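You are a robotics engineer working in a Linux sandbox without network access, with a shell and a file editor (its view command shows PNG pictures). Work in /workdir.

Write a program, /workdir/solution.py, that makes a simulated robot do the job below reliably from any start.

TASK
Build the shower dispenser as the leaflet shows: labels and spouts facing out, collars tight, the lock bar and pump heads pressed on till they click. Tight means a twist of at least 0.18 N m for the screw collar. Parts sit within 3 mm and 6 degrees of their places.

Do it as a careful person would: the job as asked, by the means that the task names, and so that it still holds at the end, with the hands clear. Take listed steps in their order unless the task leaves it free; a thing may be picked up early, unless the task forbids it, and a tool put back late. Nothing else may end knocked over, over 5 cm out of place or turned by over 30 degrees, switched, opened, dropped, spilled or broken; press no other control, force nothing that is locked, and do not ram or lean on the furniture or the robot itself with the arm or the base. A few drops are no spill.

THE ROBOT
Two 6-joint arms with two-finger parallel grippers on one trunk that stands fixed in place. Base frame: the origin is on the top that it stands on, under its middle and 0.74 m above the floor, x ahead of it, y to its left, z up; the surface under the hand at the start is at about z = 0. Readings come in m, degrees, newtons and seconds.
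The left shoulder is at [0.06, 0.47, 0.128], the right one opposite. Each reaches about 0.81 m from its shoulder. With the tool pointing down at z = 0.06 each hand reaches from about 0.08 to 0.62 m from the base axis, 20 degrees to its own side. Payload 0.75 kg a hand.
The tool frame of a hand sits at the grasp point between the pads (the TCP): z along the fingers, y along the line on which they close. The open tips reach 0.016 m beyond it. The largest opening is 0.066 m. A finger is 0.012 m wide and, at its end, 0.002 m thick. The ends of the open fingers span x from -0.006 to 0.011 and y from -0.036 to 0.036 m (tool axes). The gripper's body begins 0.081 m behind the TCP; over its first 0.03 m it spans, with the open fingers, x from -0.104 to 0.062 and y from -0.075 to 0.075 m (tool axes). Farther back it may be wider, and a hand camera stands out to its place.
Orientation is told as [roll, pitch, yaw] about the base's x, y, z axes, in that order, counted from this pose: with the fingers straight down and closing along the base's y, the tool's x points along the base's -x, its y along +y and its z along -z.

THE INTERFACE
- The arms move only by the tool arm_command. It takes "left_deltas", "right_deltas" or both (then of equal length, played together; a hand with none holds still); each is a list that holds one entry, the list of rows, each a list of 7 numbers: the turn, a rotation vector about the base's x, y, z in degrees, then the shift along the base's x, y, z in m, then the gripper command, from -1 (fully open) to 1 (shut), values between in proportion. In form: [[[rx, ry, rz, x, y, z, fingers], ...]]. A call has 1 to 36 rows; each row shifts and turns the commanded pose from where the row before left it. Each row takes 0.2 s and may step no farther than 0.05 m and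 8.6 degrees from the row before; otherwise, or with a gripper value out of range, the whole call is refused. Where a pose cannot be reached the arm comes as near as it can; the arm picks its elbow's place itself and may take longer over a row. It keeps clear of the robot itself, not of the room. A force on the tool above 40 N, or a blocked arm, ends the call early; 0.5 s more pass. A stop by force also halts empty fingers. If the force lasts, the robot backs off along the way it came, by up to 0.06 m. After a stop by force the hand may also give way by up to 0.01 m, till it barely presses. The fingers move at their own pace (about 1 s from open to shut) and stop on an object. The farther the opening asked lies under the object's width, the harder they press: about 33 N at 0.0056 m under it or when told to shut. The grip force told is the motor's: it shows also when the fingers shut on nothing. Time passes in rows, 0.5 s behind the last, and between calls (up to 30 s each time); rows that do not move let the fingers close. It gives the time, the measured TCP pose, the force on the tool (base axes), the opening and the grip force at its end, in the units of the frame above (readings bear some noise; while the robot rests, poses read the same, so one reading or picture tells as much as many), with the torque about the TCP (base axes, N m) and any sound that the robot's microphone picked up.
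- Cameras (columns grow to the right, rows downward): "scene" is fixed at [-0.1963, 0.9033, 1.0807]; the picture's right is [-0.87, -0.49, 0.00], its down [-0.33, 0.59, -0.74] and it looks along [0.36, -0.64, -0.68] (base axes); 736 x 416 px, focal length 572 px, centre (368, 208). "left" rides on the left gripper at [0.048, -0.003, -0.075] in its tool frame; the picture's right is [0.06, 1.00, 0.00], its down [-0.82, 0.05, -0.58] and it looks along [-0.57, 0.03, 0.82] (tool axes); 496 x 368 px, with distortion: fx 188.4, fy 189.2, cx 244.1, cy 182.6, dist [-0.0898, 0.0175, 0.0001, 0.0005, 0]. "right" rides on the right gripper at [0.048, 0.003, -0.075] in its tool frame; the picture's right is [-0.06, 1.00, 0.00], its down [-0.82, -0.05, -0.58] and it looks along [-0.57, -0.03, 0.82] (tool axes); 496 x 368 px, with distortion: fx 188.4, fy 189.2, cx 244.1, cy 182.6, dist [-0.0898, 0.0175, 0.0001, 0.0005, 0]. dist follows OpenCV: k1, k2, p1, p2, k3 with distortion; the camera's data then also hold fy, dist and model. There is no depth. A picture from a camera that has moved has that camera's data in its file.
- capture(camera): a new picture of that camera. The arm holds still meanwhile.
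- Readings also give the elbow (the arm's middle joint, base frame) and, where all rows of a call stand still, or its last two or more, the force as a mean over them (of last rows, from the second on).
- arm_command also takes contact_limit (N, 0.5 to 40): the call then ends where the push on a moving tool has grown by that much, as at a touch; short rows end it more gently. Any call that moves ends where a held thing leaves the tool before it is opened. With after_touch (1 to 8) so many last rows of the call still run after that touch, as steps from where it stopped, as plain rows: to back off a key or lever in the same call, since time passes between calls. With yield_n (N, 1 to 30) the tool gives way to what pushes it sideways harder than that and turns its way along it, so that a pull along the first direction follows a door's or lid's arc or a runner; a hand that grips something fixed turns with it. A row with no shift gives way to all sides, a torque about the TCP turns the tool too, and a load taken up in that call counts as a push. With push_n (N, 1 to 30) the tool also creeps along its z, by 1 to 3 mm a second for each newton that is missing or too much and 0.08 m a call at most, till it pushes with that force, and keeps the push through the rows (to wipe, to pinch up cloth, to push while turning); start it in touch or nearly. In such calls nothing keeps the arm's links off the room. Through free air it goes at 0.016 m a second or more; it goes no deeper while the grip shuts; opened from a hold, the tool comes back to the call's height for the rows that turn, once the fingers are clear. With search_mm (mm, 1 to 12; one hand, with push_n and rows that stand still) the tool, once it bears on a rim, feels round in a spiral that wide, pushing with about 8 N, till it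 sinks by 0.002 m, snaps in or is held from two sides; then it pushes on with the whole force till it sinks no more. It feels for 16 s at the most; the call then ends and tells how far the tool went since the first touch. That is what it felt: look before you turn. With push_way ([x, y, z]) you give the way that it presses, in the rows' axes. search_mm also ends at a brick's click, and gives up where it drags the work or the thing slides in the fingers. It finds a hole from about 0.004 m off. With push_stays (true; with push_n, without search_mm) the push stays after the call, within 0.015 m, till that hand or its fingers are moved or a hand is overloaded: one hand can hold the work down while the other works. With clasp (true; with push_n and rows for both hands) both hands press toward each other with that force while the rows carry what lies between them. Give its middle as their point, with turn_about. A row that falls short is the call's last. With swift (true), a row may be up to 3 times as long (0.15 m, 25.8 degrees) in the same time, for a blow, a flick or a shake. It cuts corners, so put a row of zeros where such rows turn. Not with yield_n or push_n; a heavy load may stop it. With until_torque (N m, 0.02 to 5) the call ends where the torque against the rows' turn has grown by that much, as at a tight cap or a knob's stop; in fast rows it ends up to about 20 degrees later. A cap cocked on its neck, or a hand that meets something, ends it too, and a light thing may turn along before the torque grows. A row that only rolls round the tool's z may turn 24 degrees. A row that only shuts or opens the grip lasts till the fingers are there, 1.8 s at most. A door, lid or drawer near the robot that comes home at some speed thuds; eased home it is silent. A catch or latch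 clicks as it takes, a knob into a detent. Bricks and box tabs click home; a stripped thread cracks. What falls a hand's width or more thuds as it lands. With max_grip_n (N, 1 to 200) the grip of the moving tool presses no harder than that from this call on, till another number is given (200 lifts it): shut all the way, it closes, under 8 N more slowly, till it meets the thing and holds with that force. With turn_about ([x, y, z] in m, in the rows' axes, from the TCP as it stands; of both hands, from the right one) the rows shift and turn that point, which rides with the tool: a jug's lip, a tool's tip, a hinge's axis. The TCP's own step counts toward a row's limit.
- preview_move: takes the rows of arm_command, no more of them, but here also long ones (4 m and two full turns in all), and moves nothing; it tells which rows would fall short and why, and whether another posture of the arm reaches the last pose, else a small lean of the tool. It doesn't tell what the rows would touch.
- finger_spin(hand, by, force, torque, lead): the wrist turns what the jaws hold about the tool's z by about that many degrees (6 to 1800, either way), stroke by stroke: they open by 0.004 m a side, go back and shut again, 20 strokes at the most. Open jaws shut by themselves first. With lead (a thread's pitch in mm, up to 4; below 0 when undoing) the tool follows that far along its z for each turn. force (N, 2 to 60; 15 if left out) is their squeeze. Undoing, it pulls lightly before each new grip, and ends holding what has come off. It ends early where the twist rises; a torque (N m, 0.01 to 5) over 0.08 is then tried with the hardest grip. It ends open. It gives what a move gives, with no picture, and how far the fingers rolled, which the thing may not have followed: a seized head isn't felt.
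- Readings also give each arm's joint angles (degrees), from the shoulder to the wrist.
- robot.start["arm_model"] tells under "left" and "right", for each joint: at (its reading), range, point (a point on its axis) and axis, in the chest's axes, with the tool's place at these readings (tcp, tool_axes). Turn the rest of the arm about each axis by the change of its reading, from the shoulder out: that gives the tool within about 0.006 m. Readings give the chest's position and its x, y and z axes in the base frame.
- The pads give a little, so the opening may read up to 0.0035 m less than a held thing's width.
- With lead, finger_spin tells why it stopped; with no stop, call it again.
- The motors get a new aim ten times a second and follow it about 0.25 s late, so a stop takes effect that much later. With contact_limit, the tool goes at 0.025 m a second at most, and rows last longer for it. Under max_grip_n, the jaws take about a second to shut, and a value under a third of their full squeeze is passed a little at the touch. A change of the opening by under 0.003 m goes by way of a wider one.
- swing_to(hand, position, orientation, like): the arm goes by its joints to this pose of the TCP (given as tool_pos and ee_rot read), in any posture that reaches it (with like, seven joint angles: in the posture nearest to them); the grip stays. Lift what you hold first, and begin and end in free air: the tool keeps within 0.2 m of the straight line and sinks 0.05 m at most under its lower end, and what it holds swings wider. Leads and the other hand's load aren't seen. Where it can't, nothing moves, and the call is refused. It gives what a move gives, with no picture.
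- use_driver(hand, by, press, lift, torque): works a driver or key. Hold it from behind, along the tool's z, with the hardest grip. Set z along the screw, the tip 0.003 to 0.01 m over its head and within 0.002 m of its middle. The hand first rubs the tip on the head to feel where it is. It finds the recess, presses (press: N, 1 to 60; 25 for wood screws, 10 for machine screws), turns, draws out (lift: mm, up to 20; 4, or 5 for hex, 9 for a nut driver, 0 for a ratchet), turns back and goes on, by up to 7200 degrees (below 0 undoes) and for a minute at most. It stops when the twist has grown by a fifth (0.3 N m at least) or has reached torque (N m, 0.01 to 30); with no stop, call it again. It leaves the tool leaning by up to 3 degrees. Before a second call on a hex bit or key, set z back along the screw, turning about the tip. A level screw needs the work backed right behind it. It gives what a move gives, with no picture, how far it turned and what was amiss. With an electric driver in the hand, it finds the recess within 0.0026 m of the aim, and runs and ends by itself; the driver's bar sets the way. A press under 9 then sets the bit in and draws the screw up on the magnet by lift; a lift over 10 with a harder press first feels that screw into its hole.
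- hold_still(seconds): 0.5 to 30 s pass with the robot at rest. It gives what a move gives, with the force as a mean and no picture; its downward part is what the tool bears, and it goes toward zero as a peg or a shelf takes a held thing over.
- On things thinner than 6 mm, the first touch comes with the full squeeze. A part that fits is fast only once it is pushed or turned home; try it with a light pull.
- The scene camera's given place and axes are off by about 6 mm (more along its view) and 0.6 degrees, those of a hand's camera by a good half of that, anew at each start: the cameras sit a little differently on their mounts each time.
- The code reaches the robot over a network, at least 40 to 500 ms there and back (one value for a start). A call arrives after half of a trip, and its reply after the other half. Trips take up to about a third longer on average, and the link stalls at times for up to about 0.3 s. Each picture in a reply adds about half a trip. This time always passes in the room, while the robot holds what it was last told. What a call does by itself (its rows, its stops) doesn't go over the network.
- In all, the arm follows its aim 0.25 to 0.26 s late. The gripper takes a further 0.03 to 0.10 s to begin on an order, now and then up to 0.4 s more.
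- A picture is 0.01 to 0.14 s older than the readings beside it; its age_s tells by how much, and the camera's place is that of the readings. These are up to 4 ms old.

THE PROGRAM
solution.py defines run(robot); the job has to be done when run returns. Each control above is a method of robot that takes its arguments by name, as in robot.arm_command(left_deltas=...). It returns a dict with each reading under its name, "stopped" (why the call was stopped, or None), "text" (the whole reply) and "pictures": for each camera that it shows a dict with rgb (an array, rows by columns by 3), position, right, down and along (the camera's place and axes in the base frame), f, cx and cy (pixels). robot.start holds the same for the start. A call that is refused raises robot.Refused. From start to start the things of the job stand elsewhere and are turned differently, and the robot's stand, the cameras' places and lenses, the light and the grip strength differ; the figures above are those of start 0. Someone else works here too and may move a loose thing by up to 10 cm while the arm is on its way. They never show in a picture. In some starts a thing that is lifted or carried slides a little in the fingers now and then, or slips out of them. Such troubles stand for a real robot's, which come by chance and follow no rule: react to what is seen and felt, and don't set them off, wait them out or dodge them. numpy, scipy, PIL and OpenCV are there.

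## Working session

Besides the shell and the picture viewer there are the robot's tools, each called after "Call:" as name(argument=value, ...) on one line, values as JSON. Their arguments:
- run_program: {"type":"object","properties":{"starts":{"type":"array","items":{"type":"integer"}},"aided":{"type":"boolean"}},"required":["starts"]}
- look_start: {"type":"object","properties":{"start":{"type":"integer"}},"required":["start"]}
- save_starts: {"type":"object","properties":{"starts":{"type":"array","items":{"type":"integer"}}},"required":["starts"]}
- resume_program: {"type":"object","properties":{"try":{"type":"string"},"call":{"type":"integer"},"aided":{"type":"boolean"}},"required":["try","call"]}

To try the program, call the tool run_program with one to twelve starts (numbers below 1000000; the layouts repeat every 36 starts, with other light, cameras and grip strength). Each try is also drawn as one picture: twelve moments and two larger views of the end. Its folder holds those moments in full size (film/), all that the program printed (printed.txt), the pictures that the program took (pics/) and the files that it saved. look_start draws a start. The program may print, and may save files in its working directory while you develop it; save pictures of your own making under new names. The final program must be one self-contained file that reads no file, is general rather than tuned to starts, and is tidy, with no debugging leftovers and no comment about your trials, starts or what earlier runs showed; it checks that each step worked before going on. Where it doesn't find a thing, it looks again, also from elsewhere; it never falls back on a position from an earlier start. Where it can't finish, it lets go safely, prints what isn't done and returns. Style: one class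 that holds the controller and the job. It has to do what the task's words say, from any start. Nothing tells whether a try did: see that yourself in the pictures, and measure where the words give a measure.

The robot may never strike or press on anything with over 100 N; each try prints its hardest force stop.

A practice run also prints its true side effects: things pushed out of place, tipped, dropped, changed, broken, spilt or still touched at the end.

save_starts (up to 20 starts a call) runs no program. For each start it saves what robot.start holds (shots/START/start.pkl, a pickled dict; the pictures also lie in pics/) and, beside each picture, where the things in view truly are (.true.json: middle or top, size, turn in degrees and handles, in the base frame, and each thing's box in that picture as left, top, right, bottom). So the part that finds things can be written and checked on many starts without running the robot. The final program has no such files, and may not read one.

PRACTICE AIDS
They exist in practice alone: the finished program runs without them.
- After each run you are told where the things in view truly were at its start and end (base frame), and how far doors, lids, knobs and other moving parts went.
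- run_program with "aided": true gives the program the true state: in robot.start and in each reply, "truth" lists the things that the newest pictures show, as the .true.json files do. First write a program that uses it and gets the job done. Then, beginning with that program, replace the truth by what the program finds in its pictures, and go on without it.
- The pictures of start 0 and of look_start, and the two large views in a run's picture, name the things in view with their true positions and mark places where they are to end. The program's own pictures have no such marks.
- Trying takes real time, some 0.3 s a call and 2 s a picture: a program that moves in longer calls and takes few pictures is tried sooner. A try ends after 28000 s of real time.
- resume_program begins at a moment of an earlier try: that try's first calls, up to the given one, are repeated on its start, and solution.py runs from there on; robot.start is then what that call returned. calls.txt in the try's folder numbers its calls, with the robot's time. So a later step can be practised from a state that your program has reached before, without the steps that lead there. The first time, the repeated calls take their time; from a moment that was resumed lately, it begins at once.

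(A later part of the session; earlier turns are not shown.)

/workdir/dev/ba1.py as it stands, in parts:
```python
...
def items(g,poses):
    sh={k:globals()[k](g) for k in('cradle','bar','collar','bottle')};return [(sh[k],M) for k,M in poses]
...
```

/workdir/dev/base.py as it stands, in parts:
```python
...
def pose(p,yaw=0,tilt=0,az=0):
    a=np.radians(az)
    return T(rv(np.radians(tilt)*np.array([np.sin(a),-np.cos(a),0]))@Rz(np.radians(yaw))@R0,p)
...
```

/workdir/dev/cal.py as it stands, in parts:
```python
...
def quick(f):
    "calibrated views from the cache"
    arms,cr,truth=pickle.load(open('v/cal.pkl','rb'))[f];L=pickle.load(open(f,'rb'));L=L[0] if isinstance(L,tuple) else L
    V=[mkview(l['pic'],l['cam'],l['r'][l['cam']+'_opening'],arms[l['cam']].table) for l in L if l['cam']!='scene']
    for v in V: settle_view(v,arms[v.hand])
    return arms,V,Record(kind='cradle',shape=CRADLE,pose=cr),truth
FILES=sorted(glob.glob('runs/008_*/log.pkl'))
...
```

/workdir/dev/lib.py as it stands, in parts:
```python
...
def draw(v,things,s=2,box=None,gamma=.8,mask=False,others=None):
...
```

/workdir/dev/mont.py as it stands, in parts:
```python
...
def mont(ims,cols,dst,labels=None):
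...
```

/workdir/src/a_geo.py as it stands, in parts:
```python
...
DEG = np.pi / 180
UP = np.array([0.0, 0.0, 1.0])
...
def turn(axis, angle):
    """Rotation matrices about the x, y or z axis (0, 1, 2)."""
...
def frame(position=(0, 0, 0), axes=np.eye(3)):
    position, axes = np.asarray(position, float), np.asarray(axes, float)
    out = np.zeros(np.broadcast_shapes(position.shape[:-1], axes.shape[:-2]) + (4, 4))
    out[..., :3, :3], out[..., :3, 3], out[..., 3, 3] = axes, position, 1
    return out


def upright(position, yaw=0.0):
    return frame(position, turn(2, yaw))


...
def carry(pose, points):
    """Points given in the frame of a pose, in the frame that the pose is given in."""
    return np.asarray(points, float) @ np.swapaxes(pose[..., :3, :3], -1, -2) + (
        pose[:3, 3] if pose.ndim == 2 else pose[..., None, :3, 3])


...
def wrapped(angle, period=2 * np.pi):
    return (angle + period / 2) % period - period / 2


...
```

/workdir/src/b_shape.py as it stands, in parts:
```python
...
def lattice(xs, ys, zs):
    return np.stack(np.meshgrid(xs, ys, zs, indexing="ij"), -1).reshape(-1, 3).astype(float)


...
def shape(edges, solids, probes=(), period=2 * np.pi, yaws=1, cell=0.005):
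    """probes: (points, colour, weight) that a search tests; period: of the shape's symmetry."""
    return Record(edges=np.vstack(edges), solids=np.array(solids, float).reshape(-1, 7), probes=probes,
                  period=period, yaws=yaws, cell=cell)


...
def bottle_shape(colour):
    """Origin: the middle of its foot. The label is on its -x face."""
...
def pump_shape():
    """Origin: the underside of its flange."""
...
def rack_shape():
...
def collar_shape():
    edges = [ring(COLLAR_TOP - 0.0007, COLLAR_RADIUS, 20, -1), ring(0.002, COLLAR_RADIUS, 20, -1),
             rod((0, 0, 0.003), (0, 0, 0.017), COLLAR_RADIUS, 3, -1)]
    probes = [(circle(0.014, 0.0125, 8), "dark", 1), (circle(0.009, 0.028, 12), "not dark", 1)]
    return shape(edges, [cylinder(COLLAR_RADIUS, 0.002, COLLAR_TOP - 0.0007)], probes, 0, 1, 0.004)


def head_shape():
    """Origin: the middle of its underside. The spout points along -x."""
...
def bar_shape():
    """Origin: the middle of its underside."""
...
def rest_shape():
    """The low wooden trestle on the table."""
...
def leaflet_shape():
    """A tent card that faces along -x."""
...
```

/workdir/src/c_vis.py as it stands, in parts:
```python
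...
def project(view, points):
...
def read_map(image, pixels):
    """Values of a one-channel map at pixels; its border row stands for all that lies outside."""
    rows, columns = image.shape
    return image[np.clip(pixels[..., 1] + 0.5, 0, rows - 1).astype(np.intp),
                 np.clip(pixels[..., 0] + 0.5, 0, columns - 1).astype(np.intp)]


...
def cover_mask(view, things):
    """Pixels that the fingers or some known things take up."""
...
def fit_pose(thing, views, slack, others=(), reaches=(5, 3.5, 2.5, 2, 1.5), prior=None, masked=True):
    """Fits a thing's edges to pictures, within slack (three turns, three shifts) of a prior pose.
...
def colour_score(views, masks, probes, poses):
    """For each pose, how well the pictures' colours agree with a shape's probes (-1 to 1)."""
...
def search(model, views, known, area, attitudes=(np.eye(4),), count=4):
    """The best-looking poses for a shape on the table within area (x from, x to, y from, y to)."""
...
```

```bash
cd /workdir && cat > src/e_find.py <<'E'


# ----------------------------------------------------------------- finding

COLOURS = {"orange": "orange", "white": "pale", "green": "green"}
SHAPES = {"leaflet": leaflet_shape(), "rack": rack_shape(), "pump": pump_shape(), "rest": rest_shape(),
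          **{name: bottle_shape(colour) for name, colour in COLOURS.items()},
          "bar": bar_shape(), "collar": collar_shape(), "head": head_shape()}
TABLE = (-0.06, 0.7, -0.76, 0.76)
FLAT = np.eye(4)[None]
BAR_LIES = np.array([np.eye(4), frame(0.013 * UP), frame(0.007 * UP, turn(1, 15 * DEG)), frame(0.007 * UP, turn(1, -15 * DEG))])


def on_table(shift, yaw=12 * DEG, lean=0.05 * DEG, height=0.0005):
    """Slack for a thing that stands on something level."""
    return np.array([lean, lean, yaw, shift, shift, height])


def facing(views, pose, limit=0.55):
    """The pictures that show a place from near enough."""
    return [view for view in views if np.linalg.norm(view.pose[:3, 3] - pose[:3, 3]) < limit
            and (np.abs(project(view, pose[:3, 3]) - view.centre) < view.centre + 60).all()]


def refine(thing, views, known, slack, reaches=(6, 4, 3, 2, 1.5)):
    """Fits a candidate's edges and scores its colours where it then is."""
    views = facing(views, thing.pose)
    fit = fit_pose(thing, views, slack, known, reaches)
    score = colour_score(views, [cover_mask(view, known) for view in views], thing.shape.probes, fit.pose[None])[0]
    return Record(shape=thing.shape, score=score, **vars(fit))
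E
cat > dev/t.py <<'E'
from cal import *
TN={'orange':'orange','white':'white','green':'green','bar':'lock bar','collar':'screw collar','head':'pump head','leaflet':'leaflet','pump':'dip tube'}
def one(f):
    arms,V,cr,truth=quick(f);known=[cr];off=wrapped(cr.pose[:2,3],.05);out=[f]
    for kind,n in(('leaflet',1),('rack',1),('pump',3),('rest',1),('orange',1),('green',1),('white',1),('bar',1),('collar',3),('head',3)):
        t0=time.time();m=SHAPES[kind];K=known
        area=TABLE;att=BAR_LIES if kind=='bar' else FLAT
        sl=on_table(.008) if kind not in('bar','leaflet') else on_table(.008,5*DEG,5*DEG,.005) if kind=='bar' else on_table(.02,5*DEG)
        if kind=='pump':
            C=[Record(shape=m,pose=known[-1].pose@frame((0,k*RACK_PITCH,RACK_TOP)),score=0) for k in(-1,0,1)]
        else: C=search(m,V,K,area,att,n+2)
        t1=time.time();R=[refine(c,V,K,sl) for c in C]
        T=[t['centre'][:2]+off for t in truth if TN.get(kind,'xx') in t['name']]
        if kind=='rack': T=[cr.pose[:2,3]+(.095,-.29)]
        if kind=='rest': T=[cr.pose[:2,3]+(-.06,.32)]
        s=f'{kind:7s} n={len(T)} {t1-t0:.1f}+{time.time()-t1:.1f}s'
        for c,r in zip(C,R):
            p=carry(r.pose,[[-.0125*(kind=='head'),0,0]])[0];d=min([np.linalg.norm(p[:2]-t) for t in T]+[.99])
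            s+=f' |{"*" if d<.02 else " "}{d*1e3:3.0f} c{c.score:.2f}>{r.score:.2f} m{r.match:.2f}/{r.seen}'
            if d<.02: known=known+[r]
        out.append(s)
    return out
import multiprocessing as mp
O=mp.Pool(2).map(one,FILES)
for k in range(1,11):
    for o in O: print(o[0][14:-8].ljust(2),o[k])
E
time python3 dev/t.py
```

```text
1  leaflet n=1 7.3+0.6s | 700 c0.57>0.52 m0.06/220 | 722 c0.56>0.55 m0.05/211 |  85 c0.55>0.50 m0.11/458
11 leaflet n=1 9.3+1.1s |*  1 c0.78>0.80 m0.94/415 |* 11 c0.73>0.79 m0.84/400 |* 15 c0.67>0.75 m0.57/413
13 leaflet n=1 8.2+0.8s |*  1 c0.76>0.75 m0.92/339 |* 10 c0.73>0.76 m0.36/329 |*  8 c0.65>0.71 m0.27/342
17 leaflet n=1 8.3+0.5s |*  1 c0.81>0.70 m0.94/201 |* 11 c0.78>0.67 m0.74/155 |  20 c0.70>0.51 m0.34/158
22 leaflet n=1 7.2+0.9s |* 12 c0.61>0.65 m0.72/274 | 147 c0.57>0.58 m0.10/452 | 739 c0.57>0.55 m0.10/211
24 leaflet n=1 9.1+0.9s |*  7 c0.71>0.72 m0.32/289 |*  1 c0.64>0.73 m0.91/404 | 702 c0.59>0.57 m0.11/297
3  leaflet n=1 9.2+0.9s |*  1 c0.85>0.86 m0.97/352 |* 11 c0.79>0.85 m0.37/353 |  27 c0.71>0.57 m0.69/356
31 leaflet n=1 8.6+0.9s |*  1 c0.72>0.70 m0.91/372 |* 18 c0.67>0.74 m0.47/360 |* 14 c0.65>0.75 m0.63/363
33 leaflet n=1 7.0+0.8s |* 11 c0.57>0.63 m0.36/343 | 103 c0.56>0.61 m0.11/411 |  85 c0.54>0.58 m0.17/356
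4  leaflet n=1 6.9+1.0s |*  5 c0.75>0.78 m0.38/371 |* 11 c0.69>0.74 m0.60/423 |* 10 c0.66>0.75 m0.71/431
6  leaflet n=1 6.5+0.5s |* 11 c0.74>0.76 m0.82/240 |*  6 c0.59>0.68 m0.87/311 | 171 c0.59>0.56 m0.16/159
8  leaflet n=1 7.4+1.1s |* 12 c0.81>0.81 m0.34/377 |*  2 c0.81>0.81 m0.93/373 |  24 c0.74>0.71 m0.67/401
1  rack    n=1 2.4+0.7s |* 11 c0.48>0.54 m0.37/248 |* 19 c0.31>0.32 m0.39/331 |* 18 c0.30>0.33 m0.16/255
11 rack    n=1 3.4+2.5s |* 15 c0.33>0.35 m0.29/437 |  42 c0.22>0.24 m0.38/460 |* 18 c0.22>0.27 m0.27/432
13 rack    n=1 2.7+1.0s |* 12 c0.40>0.47 m0.33/257 |* 18 c0.32>0.33 m0.41/277 |* 20 c0.27>0.40 m0.44/258
17 rack    n=1 3.0+2.1s |* 11 c0.33>0.35 m0.32/541 |* 15 c0.28>0.35 m0.28/565 |* 14 c0.18>0.24 m0.46/563
22 rack    n=1 3.3+1.3s |* 14 c0.39>0.44 m0.30/526 |* 10 c0.38>0.42 m0.57/525 |* 12 c0.25>0.29 m0.49/561
24 rack    n=1 3.1+2.1s |* 15 c0.30>0.37 m0.35/519 |* 14 c0.27>0.34 m0.23/570 |  41 c0.18>0.16 m0.32/586
3  rack    n=1 3.1+1.9s |* 17 c0.45>0.43 m0.48/463 |* 14 c0.31>0.44 m0.49/506 |* 17 c0.30>0.30 m0.31/482
31 rack    n=1 3.3+2.0s |* 12 c0.42>0.47 m0.33/439 |* 14 c0.29>0.41 m0.34/403 |  44 c0.24>0.28 m0.33/374
33 rack    n=1 2.0+1.0s |* 16 c0.35>0.36 m0.33/398 |  20 c0.30>0.27 m0.44/379 |* 12 c0.29>0.31 m0.48/414
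4  rack    n=1 2.8+1.0s |* 12 c0.30>0.28 m0.49/140 |  46 c0.28>0.24 m0.35/234 |* 11 c0.28>0.38 m0.25/193
6  rack    n=1 2.3+1.1s |* 17 c0.37>0.38 m0.31/590 |* 14 c0.31>0.42 m0.42/551 | 912 c0.21>-0.01 m0.60/5
8  rack    n=1 2.7+1.3s |  22 c0.32>0.33 m0.45/317 |* 18 c0.30>0.35 m0.43/384 |* 15 c0.26>0.30 m0.32/352
1  pump    n=3 0.0+0.6s |* 16 c0.00>0.01 m0.33/88 |* 18 c0.00>-0.00 m0.40/250 |* 19 c0.00>0.05 m0.31/287
11 pump    n=3 0.0+1.4s |* 18 c0.00>0.02 m0.24/328 |* 18 c0.00>-0.00 m0.24/329 |* 19 c0.00>-0.03 m0.21/377
13 pump    n=3 0.0+0.8s |  21 c0.00>0.03 m0.36/133 |* 19 c0.00>0.02 m0.36/253 |  20 c0.00>0.00 m0.33/286
17 pump    n=3 0.0+1.9s |* 13 c0.00>-0.07 m0.24/375 |* 13 c0.00>-0.07 m0.23/401 |* 15 c0.00>-0.12 m0.23/423
22 pump    n=3 0.0+1.3s |* 10 c0.00>-0.15 m0.22/386 |* 10 c0.00>-0.15 m0.27/430 |*  9 c0.00>-0.08 m0.29/432
24 pump    n=3 0.0+2.2s |*  8 c0.00>0.02 m0.28/431 |* 13 c0.00>0.03 m0.26/456 |* 19 c0.00>-0.00 m0.23/441
3  pump    n=3 0.0+1.6s |*  5 c0.00>-0.01 m0.32/383 |* 17 c0.00>0.01 m0.27/501 |  29 c0.00>0.00 m0.19/302
31 pump    n=3 0.0+1.6s |*  1 c0.00>0.06 m0.63/381 |* 14 c0.00>0.02 m0.25/313 |  23 c0.00>0.02 m0.24/217
33 pump    n=3 0.0+0.9s |* 13 c0.00>0.02 m0.26/318 |* 10 c0.00>-0.04 m0.34/309 |* 12 c0.00>-0.06 m0.27/331
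4  pump    n=3 0.0+1.1s |*  5 c0.00>0.02 m0.44/158 |* 10 c0.00>0.01 m0.32/159 |* 17 c0.00>0.01 m0.18/113
6  pump    n=3 0.0+1.4s |* 15 c0.00>-0.07 m0.22/380 |* 13 c0.00>-0.05 m0.26/424 |* 12 c0.00>-0.11 m0.23/432
8  pump    n=3 0.0+0.8s |*  4 c0.00>-0.01 m0.40/310 |* 15 c0.00>0.01 m0.32/228 |  25 c0.00>0.03 m0.27/206
1  rest    n=1 2.7+2.0s |*  4 c0.57>0.65 m0.77/546 |  41 c0.16>0.19 m0.32/591 |* 18 c0.12>0.16 m0.51/554
11 rest    n=1 3.3+3.1s |*  4 c0.67>0.70 m0.73/476 |  41 c0.24>0.27 m0.34/373 |  42 c0.20>0.22 m0.34/490
13 rest    n=1 3.2+2.3s |*  4 c0.81>0.82 m0.84/560 |  42 c0.23>0.25 m0.36/503 |  42 c0.21>0.23 m0.37/599
17 rest    n=1 3.2+1.6s |*  4 c0.68>0.78 m0.80/315 |  44 c0.15>0.25 m0.30/233 |  39 c0.15>0.22 m0.33/336
22 rest    n=1 2.8+0.6s |*  4 c0.38>0.44 m0.60/297 | 305 c0.20>0.01 m0.00/0 | 284 c0.17>0.01 m0.00/0
24 rest    n=1 2.7+0.5s |*  4 c0.45>0.59 m0.75/258
3  rest    n=1 2.7+1.8s |*  4 c0.67>0.73 m0.76/345 |  42 c0.15>0.22 m0.31/301 |  41 c0.13>0.23 m0.40/426
31 rest    n=1 2.7+2.1s |*  1 c0.53>0.58 m0.47/428 |  46 c0.20>0.24 m0.32/367 |* 16 c0.15>0.26 m0.51/400
33 rest    n=1 2.2+1.5s |*  4 c0.80>0.75 m0.82/464 |  47 c0.20>0.19 m0.45/401 |  40 c0.20>0.21 m0.35/495
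4  rest    n=1 4.6+1.0s |*  4 c0.54>0.62 m0.66/549 | 521 c0.24>0.01 m0.21/11 | 553 c0.24>0.20 m0.15/33
6  rest    n=1 2.1+1.1s |*  5 c0.67>0.72 m0.73/291 |  43 c0.19>0.22 m0.31/333 |  40 c0.15>0.17 m0.30/216
8  rest    n=1 2.2+1.4s |*  4 c0.64>0.65 m0.70/452 | 500 c0.21>-0.06 m0.35/17 |  44 c0.21>0.22 m0.39/471
1  orange  n=1 1.5+2.7s |*  0 c0.52>0.54 m0.80/851 |* 20 c0.20>0.19 m0.19/792 |  23 c0.19>0.21 m0.20/818
11 orange  n=1 1.9+1.0s |*  0 c0.25>0.36 m0.79/496
13 orange  n=1 2.2+0.8s |*  2 c0.23>0.19 m0.86/323
17 orange  n=1 2.3+2.1s |*  0 c0.37>0.47 m0.88/261 |  21 c0.15>0.09 m0.24/240 |  25 c0.13>0.08 m0.23/274
22 orange  n=1 1.8+0.5s |* 10 c0.20>0.00 m0.44/20 |*  9 c0.16>0.00 m0.50/30 |  22 c0.15>-0.09 m0.38/40
24 orange  n=1 1.9+1.6s |*  1 c0.44>0.55 m0.78/295 |  21 c0.25>0.29 m0.21/284 |  22 c0.23>0.24 m0.22/227
3  orange  n=1 1.9+3.7s |*  0 c0.61>0.64 m0.84/875 |* 20 c0.41>0.40 m0.33/926 |  20 c0.28>0.28 m0.25/977
31 orange  n=1 2.0+3.0s |*  0 c0.52>0.66 m0.84/622 |* 20 c0.31>0.31 m0.18/641 |* 20 c0.26>0.22 m0.21/625
33 orange  n=1 1.7+2.9s |*  1 c0.44>0.38 m0.87/769 |  27 c0.20>0.22 m0.33/709 |* 18 c0.20>0.14 m0.27/889
4  orange  n=1 1.8+3.4s |*  1 c0.55>0.56 m0.78/886 |  21 c0.20>0.08 m0.21/948 |* 20 c0.18>0.18 m0.22/854
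6  orange  n=1 1.5+1.9s |*  2 c0.37>0.41 m0.87/619 |  25 c0.25>0.23 m0.32/616 |* 20 c0.23>0.20 m0.35/658
8  orange  n=1 1.4+0.9s |*  1 c0.39>0.40 m0.76/645
1  green   n=1 1.6+2.6s |*  1 c0.78>0.79 m0.80/694 |  20 c0.40>0.36 m0.23/821 |* 18 c0.34>0.37 m0.18/798
11 green   n=1 2.7+3.6s |*  0 c0.81>0.80 m0.81/539 |* 18 c0.49>0.50 m0.21/696 |* 19 c0.34>0.47 m0.23/605
13 green   n=1 1.7+2.7s |*  1 c0.80>0.80 m0.73/908 |  22 c0.34>0.30 m0.21/816 |  21 c0.29>0.31 m0.27/873
17 green   n=1 2.4+2.1s |*  1 c0.69>0.74 m0.74/263 |* 18 c0.43>0.41 m0.24/242 |  22 c0.37>0.20 m0.32/282
22 green   n=1 2.5+3.7s |*  1 c0.66>0.66 m0.84/724 |* 17 c0.39>0.38 m0.33/705 |* 18 c0.31>0.26 m0.21/693
24 green   n=1 2.2+3.0s |*  1 c0.77>0.80 m0.78/630 |* 19 c0.42>0.43 m0.20/640 |  23 c0.36>0.37 m0.23/601
3  green   n=1 2.0+2.8s |*  0 c0.79>0.79 m0.86/567 |* 15 c0.41>0.45 m0.33/521 |  23 c0.40>0.41 m0.32/626
31 green   n=1 2.1+2.3s |*  1 c0.74>0.76 m0.80/312 |* 19 c0.41>0.29 m0.22/323 |  23 c0.33>0.34 m0.20/392
33 green   n=1 1.5+3.1s |*  1 c0.81>0.80 m0.83/766 |  23 c0.35>0.34 m0.27/661 |  21 c0.33>0.31 m0.27/841
4  green   n=1 2.3+5.5s |*  0 c0.81>0.85 m0.77/1079 |  23 c0.42>0.43 m0.14/948 |  22 c0.38>0.40 m0.16/1067
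6  green   n=1 1.7+3.6s |*  1 c0.82>0.81 m0.77/1043 |* 20 c0.41>0.43 m0.20/995 |  21 c0.32>0.32 m0.23/1129
8  green   n=1 1.7+2.2s |*  1 c0.81>0.80 m0.78/532 |* 18 c0.47>0.46 m0.26/574 |  23 c0.33>0.28 m0.30/494
1  white   n=1 2.1+1.8s |*  1 c0.72>0.76 m0.48/349 | 562 c0.56>0.55 m0.23/422 |  21 c0.56>0.46 m0.19/322
11 white   n=1 3.6+3.1s |*  1 c0.80>0.80 m0.80/584 | 668 c0.43>0.41 m0.06/281 | 689 c0.43>0.42 m0.07/269
13 white   n=1 1.9+2.0s |*  1 c0.80>0.80 m0.80/551 |  22 c0.50>0.43 m0.21/543 |  22 c0.43>0.42 m0.31/477
17 white   n=1 3.0+3.6s |*  0 c0.77>0.75 m0.76/590 |* 18 c0.52>0.50 m0.26/533 |  21 c0.44>0.42 m0.26/548
22 white   n=1 2.9+2.3s |*  2 c0.76>0.69 m0.81/323 |  22 c0.48>0.39 m0.22/449 | 589 c0.42>0.42 m0.12/355
24 white   n=1 3.0+2.4s |*  1 c0.76>0.73 m0.56/360 |* 16 c0.45>0.43 m0.25/327 | 419 c0.45>0.44 m0.08/448
3  white   n=1 2.7+1.2s |*  0 c0.70>0.67 m0.86/217 |  20 c0.42>0.37 m0.18/178 | 768 c0.38>0.26 m0.06/136
31 white   n=1 3.5+4.3s |*  0 c0.86>0.85 m0.83/1138 |  21 c0.43>0.40 m0.20/1145 | 473 c0.41>0.32 m0.07/150
33 white   n=1 2.7+1.8s |*  1 c0.71>0.70 m0.84/353 | 571 c0.45>0.45 m0.09/245 | 553 c0.44>0.41 m0.07/249
4  white   n=1 3.2+1.9s |*  1 c0.79>0.78 m0.75/761 | 601 c0.55>0.38 m0.17/70 | 597 c0.52>0.38 m0.09/71
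6  white   n=1 2.9+3.5s |*  5 c0.61>0.68 m0.49/675 |* 12 c0.53>0.46 m0.31/610 | 442 c0.45>0.45 m0.06/302
8  white   n=1 3.0+3.4s |*  1 c0.86>0.84 m0.85/875 |  23 c0.43>0.44 m0.21/942 | 368 c0.42>0.28 m0.06/147
1  bar     n=1 43.5+3.1s |  21 c0.41>0.41 m0.39/1223 |  23 c0.41>0.42 m0.19/1107 |  26 c0.35>0.34 m0.19/1125
11 bar     n=1 39.2+5.4s | 136 c0.61>0.68 m0.58/1077 | 148 c0.55>0.51 m0.26/1020 |  21 c0.47>0.46 m0.26/1318
13 bar     n=1 34.7+4.6s |  23 c0.43>0.42 m0.24/1818 |  22 c0.40>0.38 m0.25/1518 |  23 c0.38>0.36 m0.27/1436
17 bar     n=1 37.7+4.1s |  25 c0.45>0.40 m0.31/1274 |  25 c0.42>0.39 m0.25/1494 | 122 c0.39>0.39 m0.26/555
22 bar     n=1 35.9+3.3s |* 19 c0.40>0.44 m0.43/1060 |  84 c0.37>0.50 m0.37/800 |  25 c0.36>0.35 m0.26/1003
24 bar     n=1 37.8+4.6s |  23 c0.42>0.34 m0.18/1791 |  22 c0.40>0.41 m0.17/1648 |  26 c0.39>0.44 m0.16/1936
3  bar     n=1 37.0+3.7s |  23 c0.41>0.38 m0.32/848 |  85 c0.37>0.50 m0.31/1000 |  73 c0.37>0.30 m0.24/960
31 bar     n=1 35.8+4.8s |  23 c0.40>0.41 m0.26/1327 |  25 c0.37>0.35 m0.22/1242 |  99 c0.37>0.33 m0.20/914
33 bar     n=1 29.7+1.0s | 144 c0.37>0.44 m0.39/286 | 171 c0.33>0.28 m0.23/479 | 182 c0.30>0.30 m0.25/422
4  bar     n=1 32.4+4.1s |* 11 c0.43>0.44 m0.27/917 |  20 c0.35>0.35 m0.23/941 | 122 c0.31>0.31 m0.13/1001
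6  bar     n=1 28.5+3.4s |  25 c0.44>0.43 m0.26/772 |  21 c0.41>0.39 m0.26/974 |  77 c0.41>0.38 m0.24/952
8  bar     n=1 30.6+2.5s |* 20 c0.45>0.45 m0.27/1195 | 133 c0.41>0.44 m0.33/1165 |  91 c0.34>0.34 m0.28/1264
1  collar  n=3 2.5+4.7s |*  1 c0.78>0.74 m0.86/536 |*  1 c0.76>0.77 m0.84/85 |*  1 c0.69>0.69 m0.85/509 | 341 c0.49>0.62 m0.31/386 | 461 c0.44>0.46 m0.16/237
11 collar  n=3 3.2+5.4s |*  1 c0.88>0.89 m0.91/432 |*  2 c0.85>0.87 m0.91/368 |*  1 c0.71>0.62 m0.90/337 |  89 c0.46>0.44 m0.21/270 | 175 c0.41>0.40 m0.23/247
13 collar  n=3 2.7+5.7s |*  1 c0.87>0.88 m0.94/242 |*  1 c0.82>0.85 m0.88/284 |*  0 c0.80>0.81 m0.90/543 | 564 c0.49>0.48 m0.24/191 | 350 c0.45>0.42 m0.24/287
17 collar  n=3 3.2+5.6s |*  0 c0.78>0.67 m0.91/462 |*  1 c0.75>0.64 m0.89/420 |*  1 c0.72>0.64 m0.91/295 | 478 c0.41>0.40 m0.13/258 | 265 c0.41>0.43 m0.20/191
22 collar  n=3 2.8+4.9s |*  3 c0.88>0.88 m0.93/294 |*  3 c0.84>0.85 m0.90/232 |*  2 c0.84>0.81 m0.93/509 | 197 c0.43>0.41 m0.19/302 | 479 c0.41>0.38 m0.13/223
24 collar  n=3 2.5+5.4s |*  1 c0.94>0.95 m0.88/563 |*  1 c0.89>0.92 m0.83/374 |*  2 c0.83>0.85 m0.84/374 | 308 c0.43>0.42 m0.22/295 | 319 c0.41>0.41 m0.19/293
3  collar  n=3 2.7+6.0s |*  0 c0.95>0.94 m0.92/571 |*  0 c0.94>0.94 m0.92/567 |*  1 c0.59>0.61 m0.95/341 |  52 c0.41>0.41 m0.21/307 | 363 c0.39>0.36 m0.17/148
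31 collar  n=3 2.3+4.7s |*  1 c0.88>0.91 m0.80/460 |*  1 c0.81>0.78 m0.87/259 |*  1 c0.75>0.65 m0.90/474 | 148 c0.40>0.37 m0.21/295 | 136 c0.40>0.42 m0.19/295
33 collar  n=3 1.7+3.7s |*  1 c0.91>0.92 m0.93/600 |*  0 c0.78>0.71 m0.95/519 |*  4 c0.49>0.69 m0.33/93 | 370 c0.48>0.43 m0.18/143 | 277 c0.42>0.43 m0.20/243
4  collar  n=3 2.1+3.9s |*  1 c0.85>0.87 m0.84/314 |*  6 c0.77>0.77 m0.23/269 | 443 c0.56>0.57 m0.23/309 | 766 c0.46>0.44 m0.16/225 | 255 c0.41>0.41 m0.15/180
6  collar  n=3 2.3+5.7s |*  2 c0.86>0.87 m0.89/383 |*  2 c0.78>0.74 m0.86/373 |*  1 c0.70>0.61 m0.90/569 | 139 c0.42>0.40 m0.21/295 | 361 c0.40>0.39 m0.24/164
8  collar  n=3 1.9+2.7s |*  1 c0.81>0.77 m0.93/340 |*  1 c0.72>0.76 m0.87/245 |*  2 c0.52>0.81 m0.92/72 | 376 c0.38>0.35 m0.18/190 | 119 c0.38>0.41 m0.21/224
1  head    n=3 6.0+5.1s |*  1 c0.93>0.93 m0.77/412 |*  1 c0.92>0.91 m0.80/421 | 255 c0.84>0.85 m0.27/412 |*  1 c0.78>0.84 m0.81/210 | 541 c0.76>0.74 m0.27/400
11 head    n=3 5.7+5.3s |*  0 c0.92>0.94 m0.72/548 |*  1 c0.91>0.92 m0.80/538 | 318 c0.76>0.74 m0.40/297 | 364 c0.76>0.70 m0.36/244 | 231 c0.75>0.76 m0.15/515
13 head    n=3 4.7+5.6s |*  2 c0.94>0.94 m0.71/711 |*  1 c0.84>0.88 m0.74/480 | 131 c0.83>0.84 m0.33/411 |*  1 c0.81>0.84 m0.71/420 | 101 c0.66>0.68 m0.36/275
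17 head    n=3 5.2+7.6s |*  1 c0.95>0.96 m0.82/749 |*  2 c0.90>0.92 m0.64/484 |*  1 c0.90>0.90 m0.71/613 | 115 c0.81>0.81 m0.33/381 | 203 c0.71>0.67 m0.36/292
22 head    n=3 4.5+6.1s |*  1 c0.91>0.90 m0.75/477 |*  2 c0.83>0.86 m0.65/319 | 252 c0.82>0.83 m0.33/402 | 162 c0.82>0.67 m0.23/217 |*  3 c0.81>0.88 m0.72/260
24 head    n=3 4.3+6.3s |*  1 c0.95>0.95 m0.76/632 |*  1 c0.91>0.91 m0.56/422 | 167 c0.83>0.81 m0.28/528 |*  1 c0.78>0.81 m0.71/286 | 217 c0.66>0.70 m0.23/549
3  head    n=3 5.4+5.8s |*  1 c0.89>0.91 m0.69/489 |*  1 c0.89>0.89 m0.77/364 |*  1 c0.82>0.85 m0.68/283 | 126 c0.77>0.75 m0.39/404 | 310 c0.68>0.68 m0.33/305
31 head    n=3 5.4+4.7s |*  1 c0.90>0.91 m0.75/376 |*  1 c0.83>0.79 m0.79/363 |*  1 c0.82>0.80 m0.73/178 | 170 c0.73>0.73 m0.33/347 | 436 c0.69>0.64 m0.32/530
33 head    n=3 4.1+4.2s |*  1 c0.88>0.89 m0.70/586 |*  2 c0.81>0.85 m0.77/169 |*  2 c0.77>0.87 m0.72/199 | 254 c0.75>0.67 m0.35/391 |  98 c0.73>0.74 m0.35/416
4  head    n=3 3.8+5.3s |*  1 c0.93>0.91 m0.75/493 |*  1 c0.93>0.91 m0.75/522 |*  0 c0.92>0.91 m0.67/369 | 174 c0.82>0.80 m0.28/453 | 128 c0.67>0.69 m0.26/250
6  head    n=3 5.1+6.1s |*  1 c0.90>0.91 m0.76/666 |*  4 c0.86>0.86 m0.82/201 |*  4 c0.81>0.76 m0.71/255 | 116 c0.81>0.80 m0.28/433 | 299 c0.66>0.64 m0.29/309
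8  head    n=3 3.2+4.7s |*  1 c0.96>0.96 m0.79/691 |*  2 c0.89>0.91 m0.71/456 |*  2 c0.89>0.85 m0.75/469 | 420 c0.86>0.88 m0.27/290 | 192 c0.84>0.83 m0.32/458
real	9m11.548s
user	17m11.303s
sys	0m39.792s
```

```bash
cd /workdir && cat > dev/t.py <<'E'
from cal import *
ims=[]
def cls(v):
    c=v.colours;o=np.zeros(v.image.shape)
    for k,col in dict(table=(120,60,0),pale=(255,255,255),wood=(0,200,255),orange=(0,0,255),green=(0,255,0)).items(): o=np.maximum(o,c[k][...,None]*col)
    o=np.maximum(o,(c['plain']*(1-c['dark']))[...,None]*(150,150,150));return o.astype(np.uint8)
for f in [FILES[i] for i in(0,2,8)]:
    arms,V,cr,truth=quick(f)
    t=[t for t in truth if t['name']=='lock bar'][0]
    for p in (np.r_[cr.pose[:2,3]+(.095,-.29),.1],np.array(t['centre'])):
        v=min([v for v in V if not read_map(v.mask,project(v,p+lattice([-.02,.02],[-.04,.04],[0]))).any()],key=lambda v:np.linalg.norm(v.pose[:3,3]-p))
        ims+=[draw(v,[Record(shape=SHAPES['rack'],pose=upright(np.r_[cr.pose[:2,3]+(.095,-.29),0]))],1),cls(v)]
mont([i[:290,30:-30] for i in ims],4,'v/a.png')
E
time python3 dev/t.py
```

```text
real	0m3.759s
user	0m2.937s
sys	0m0.763s
```

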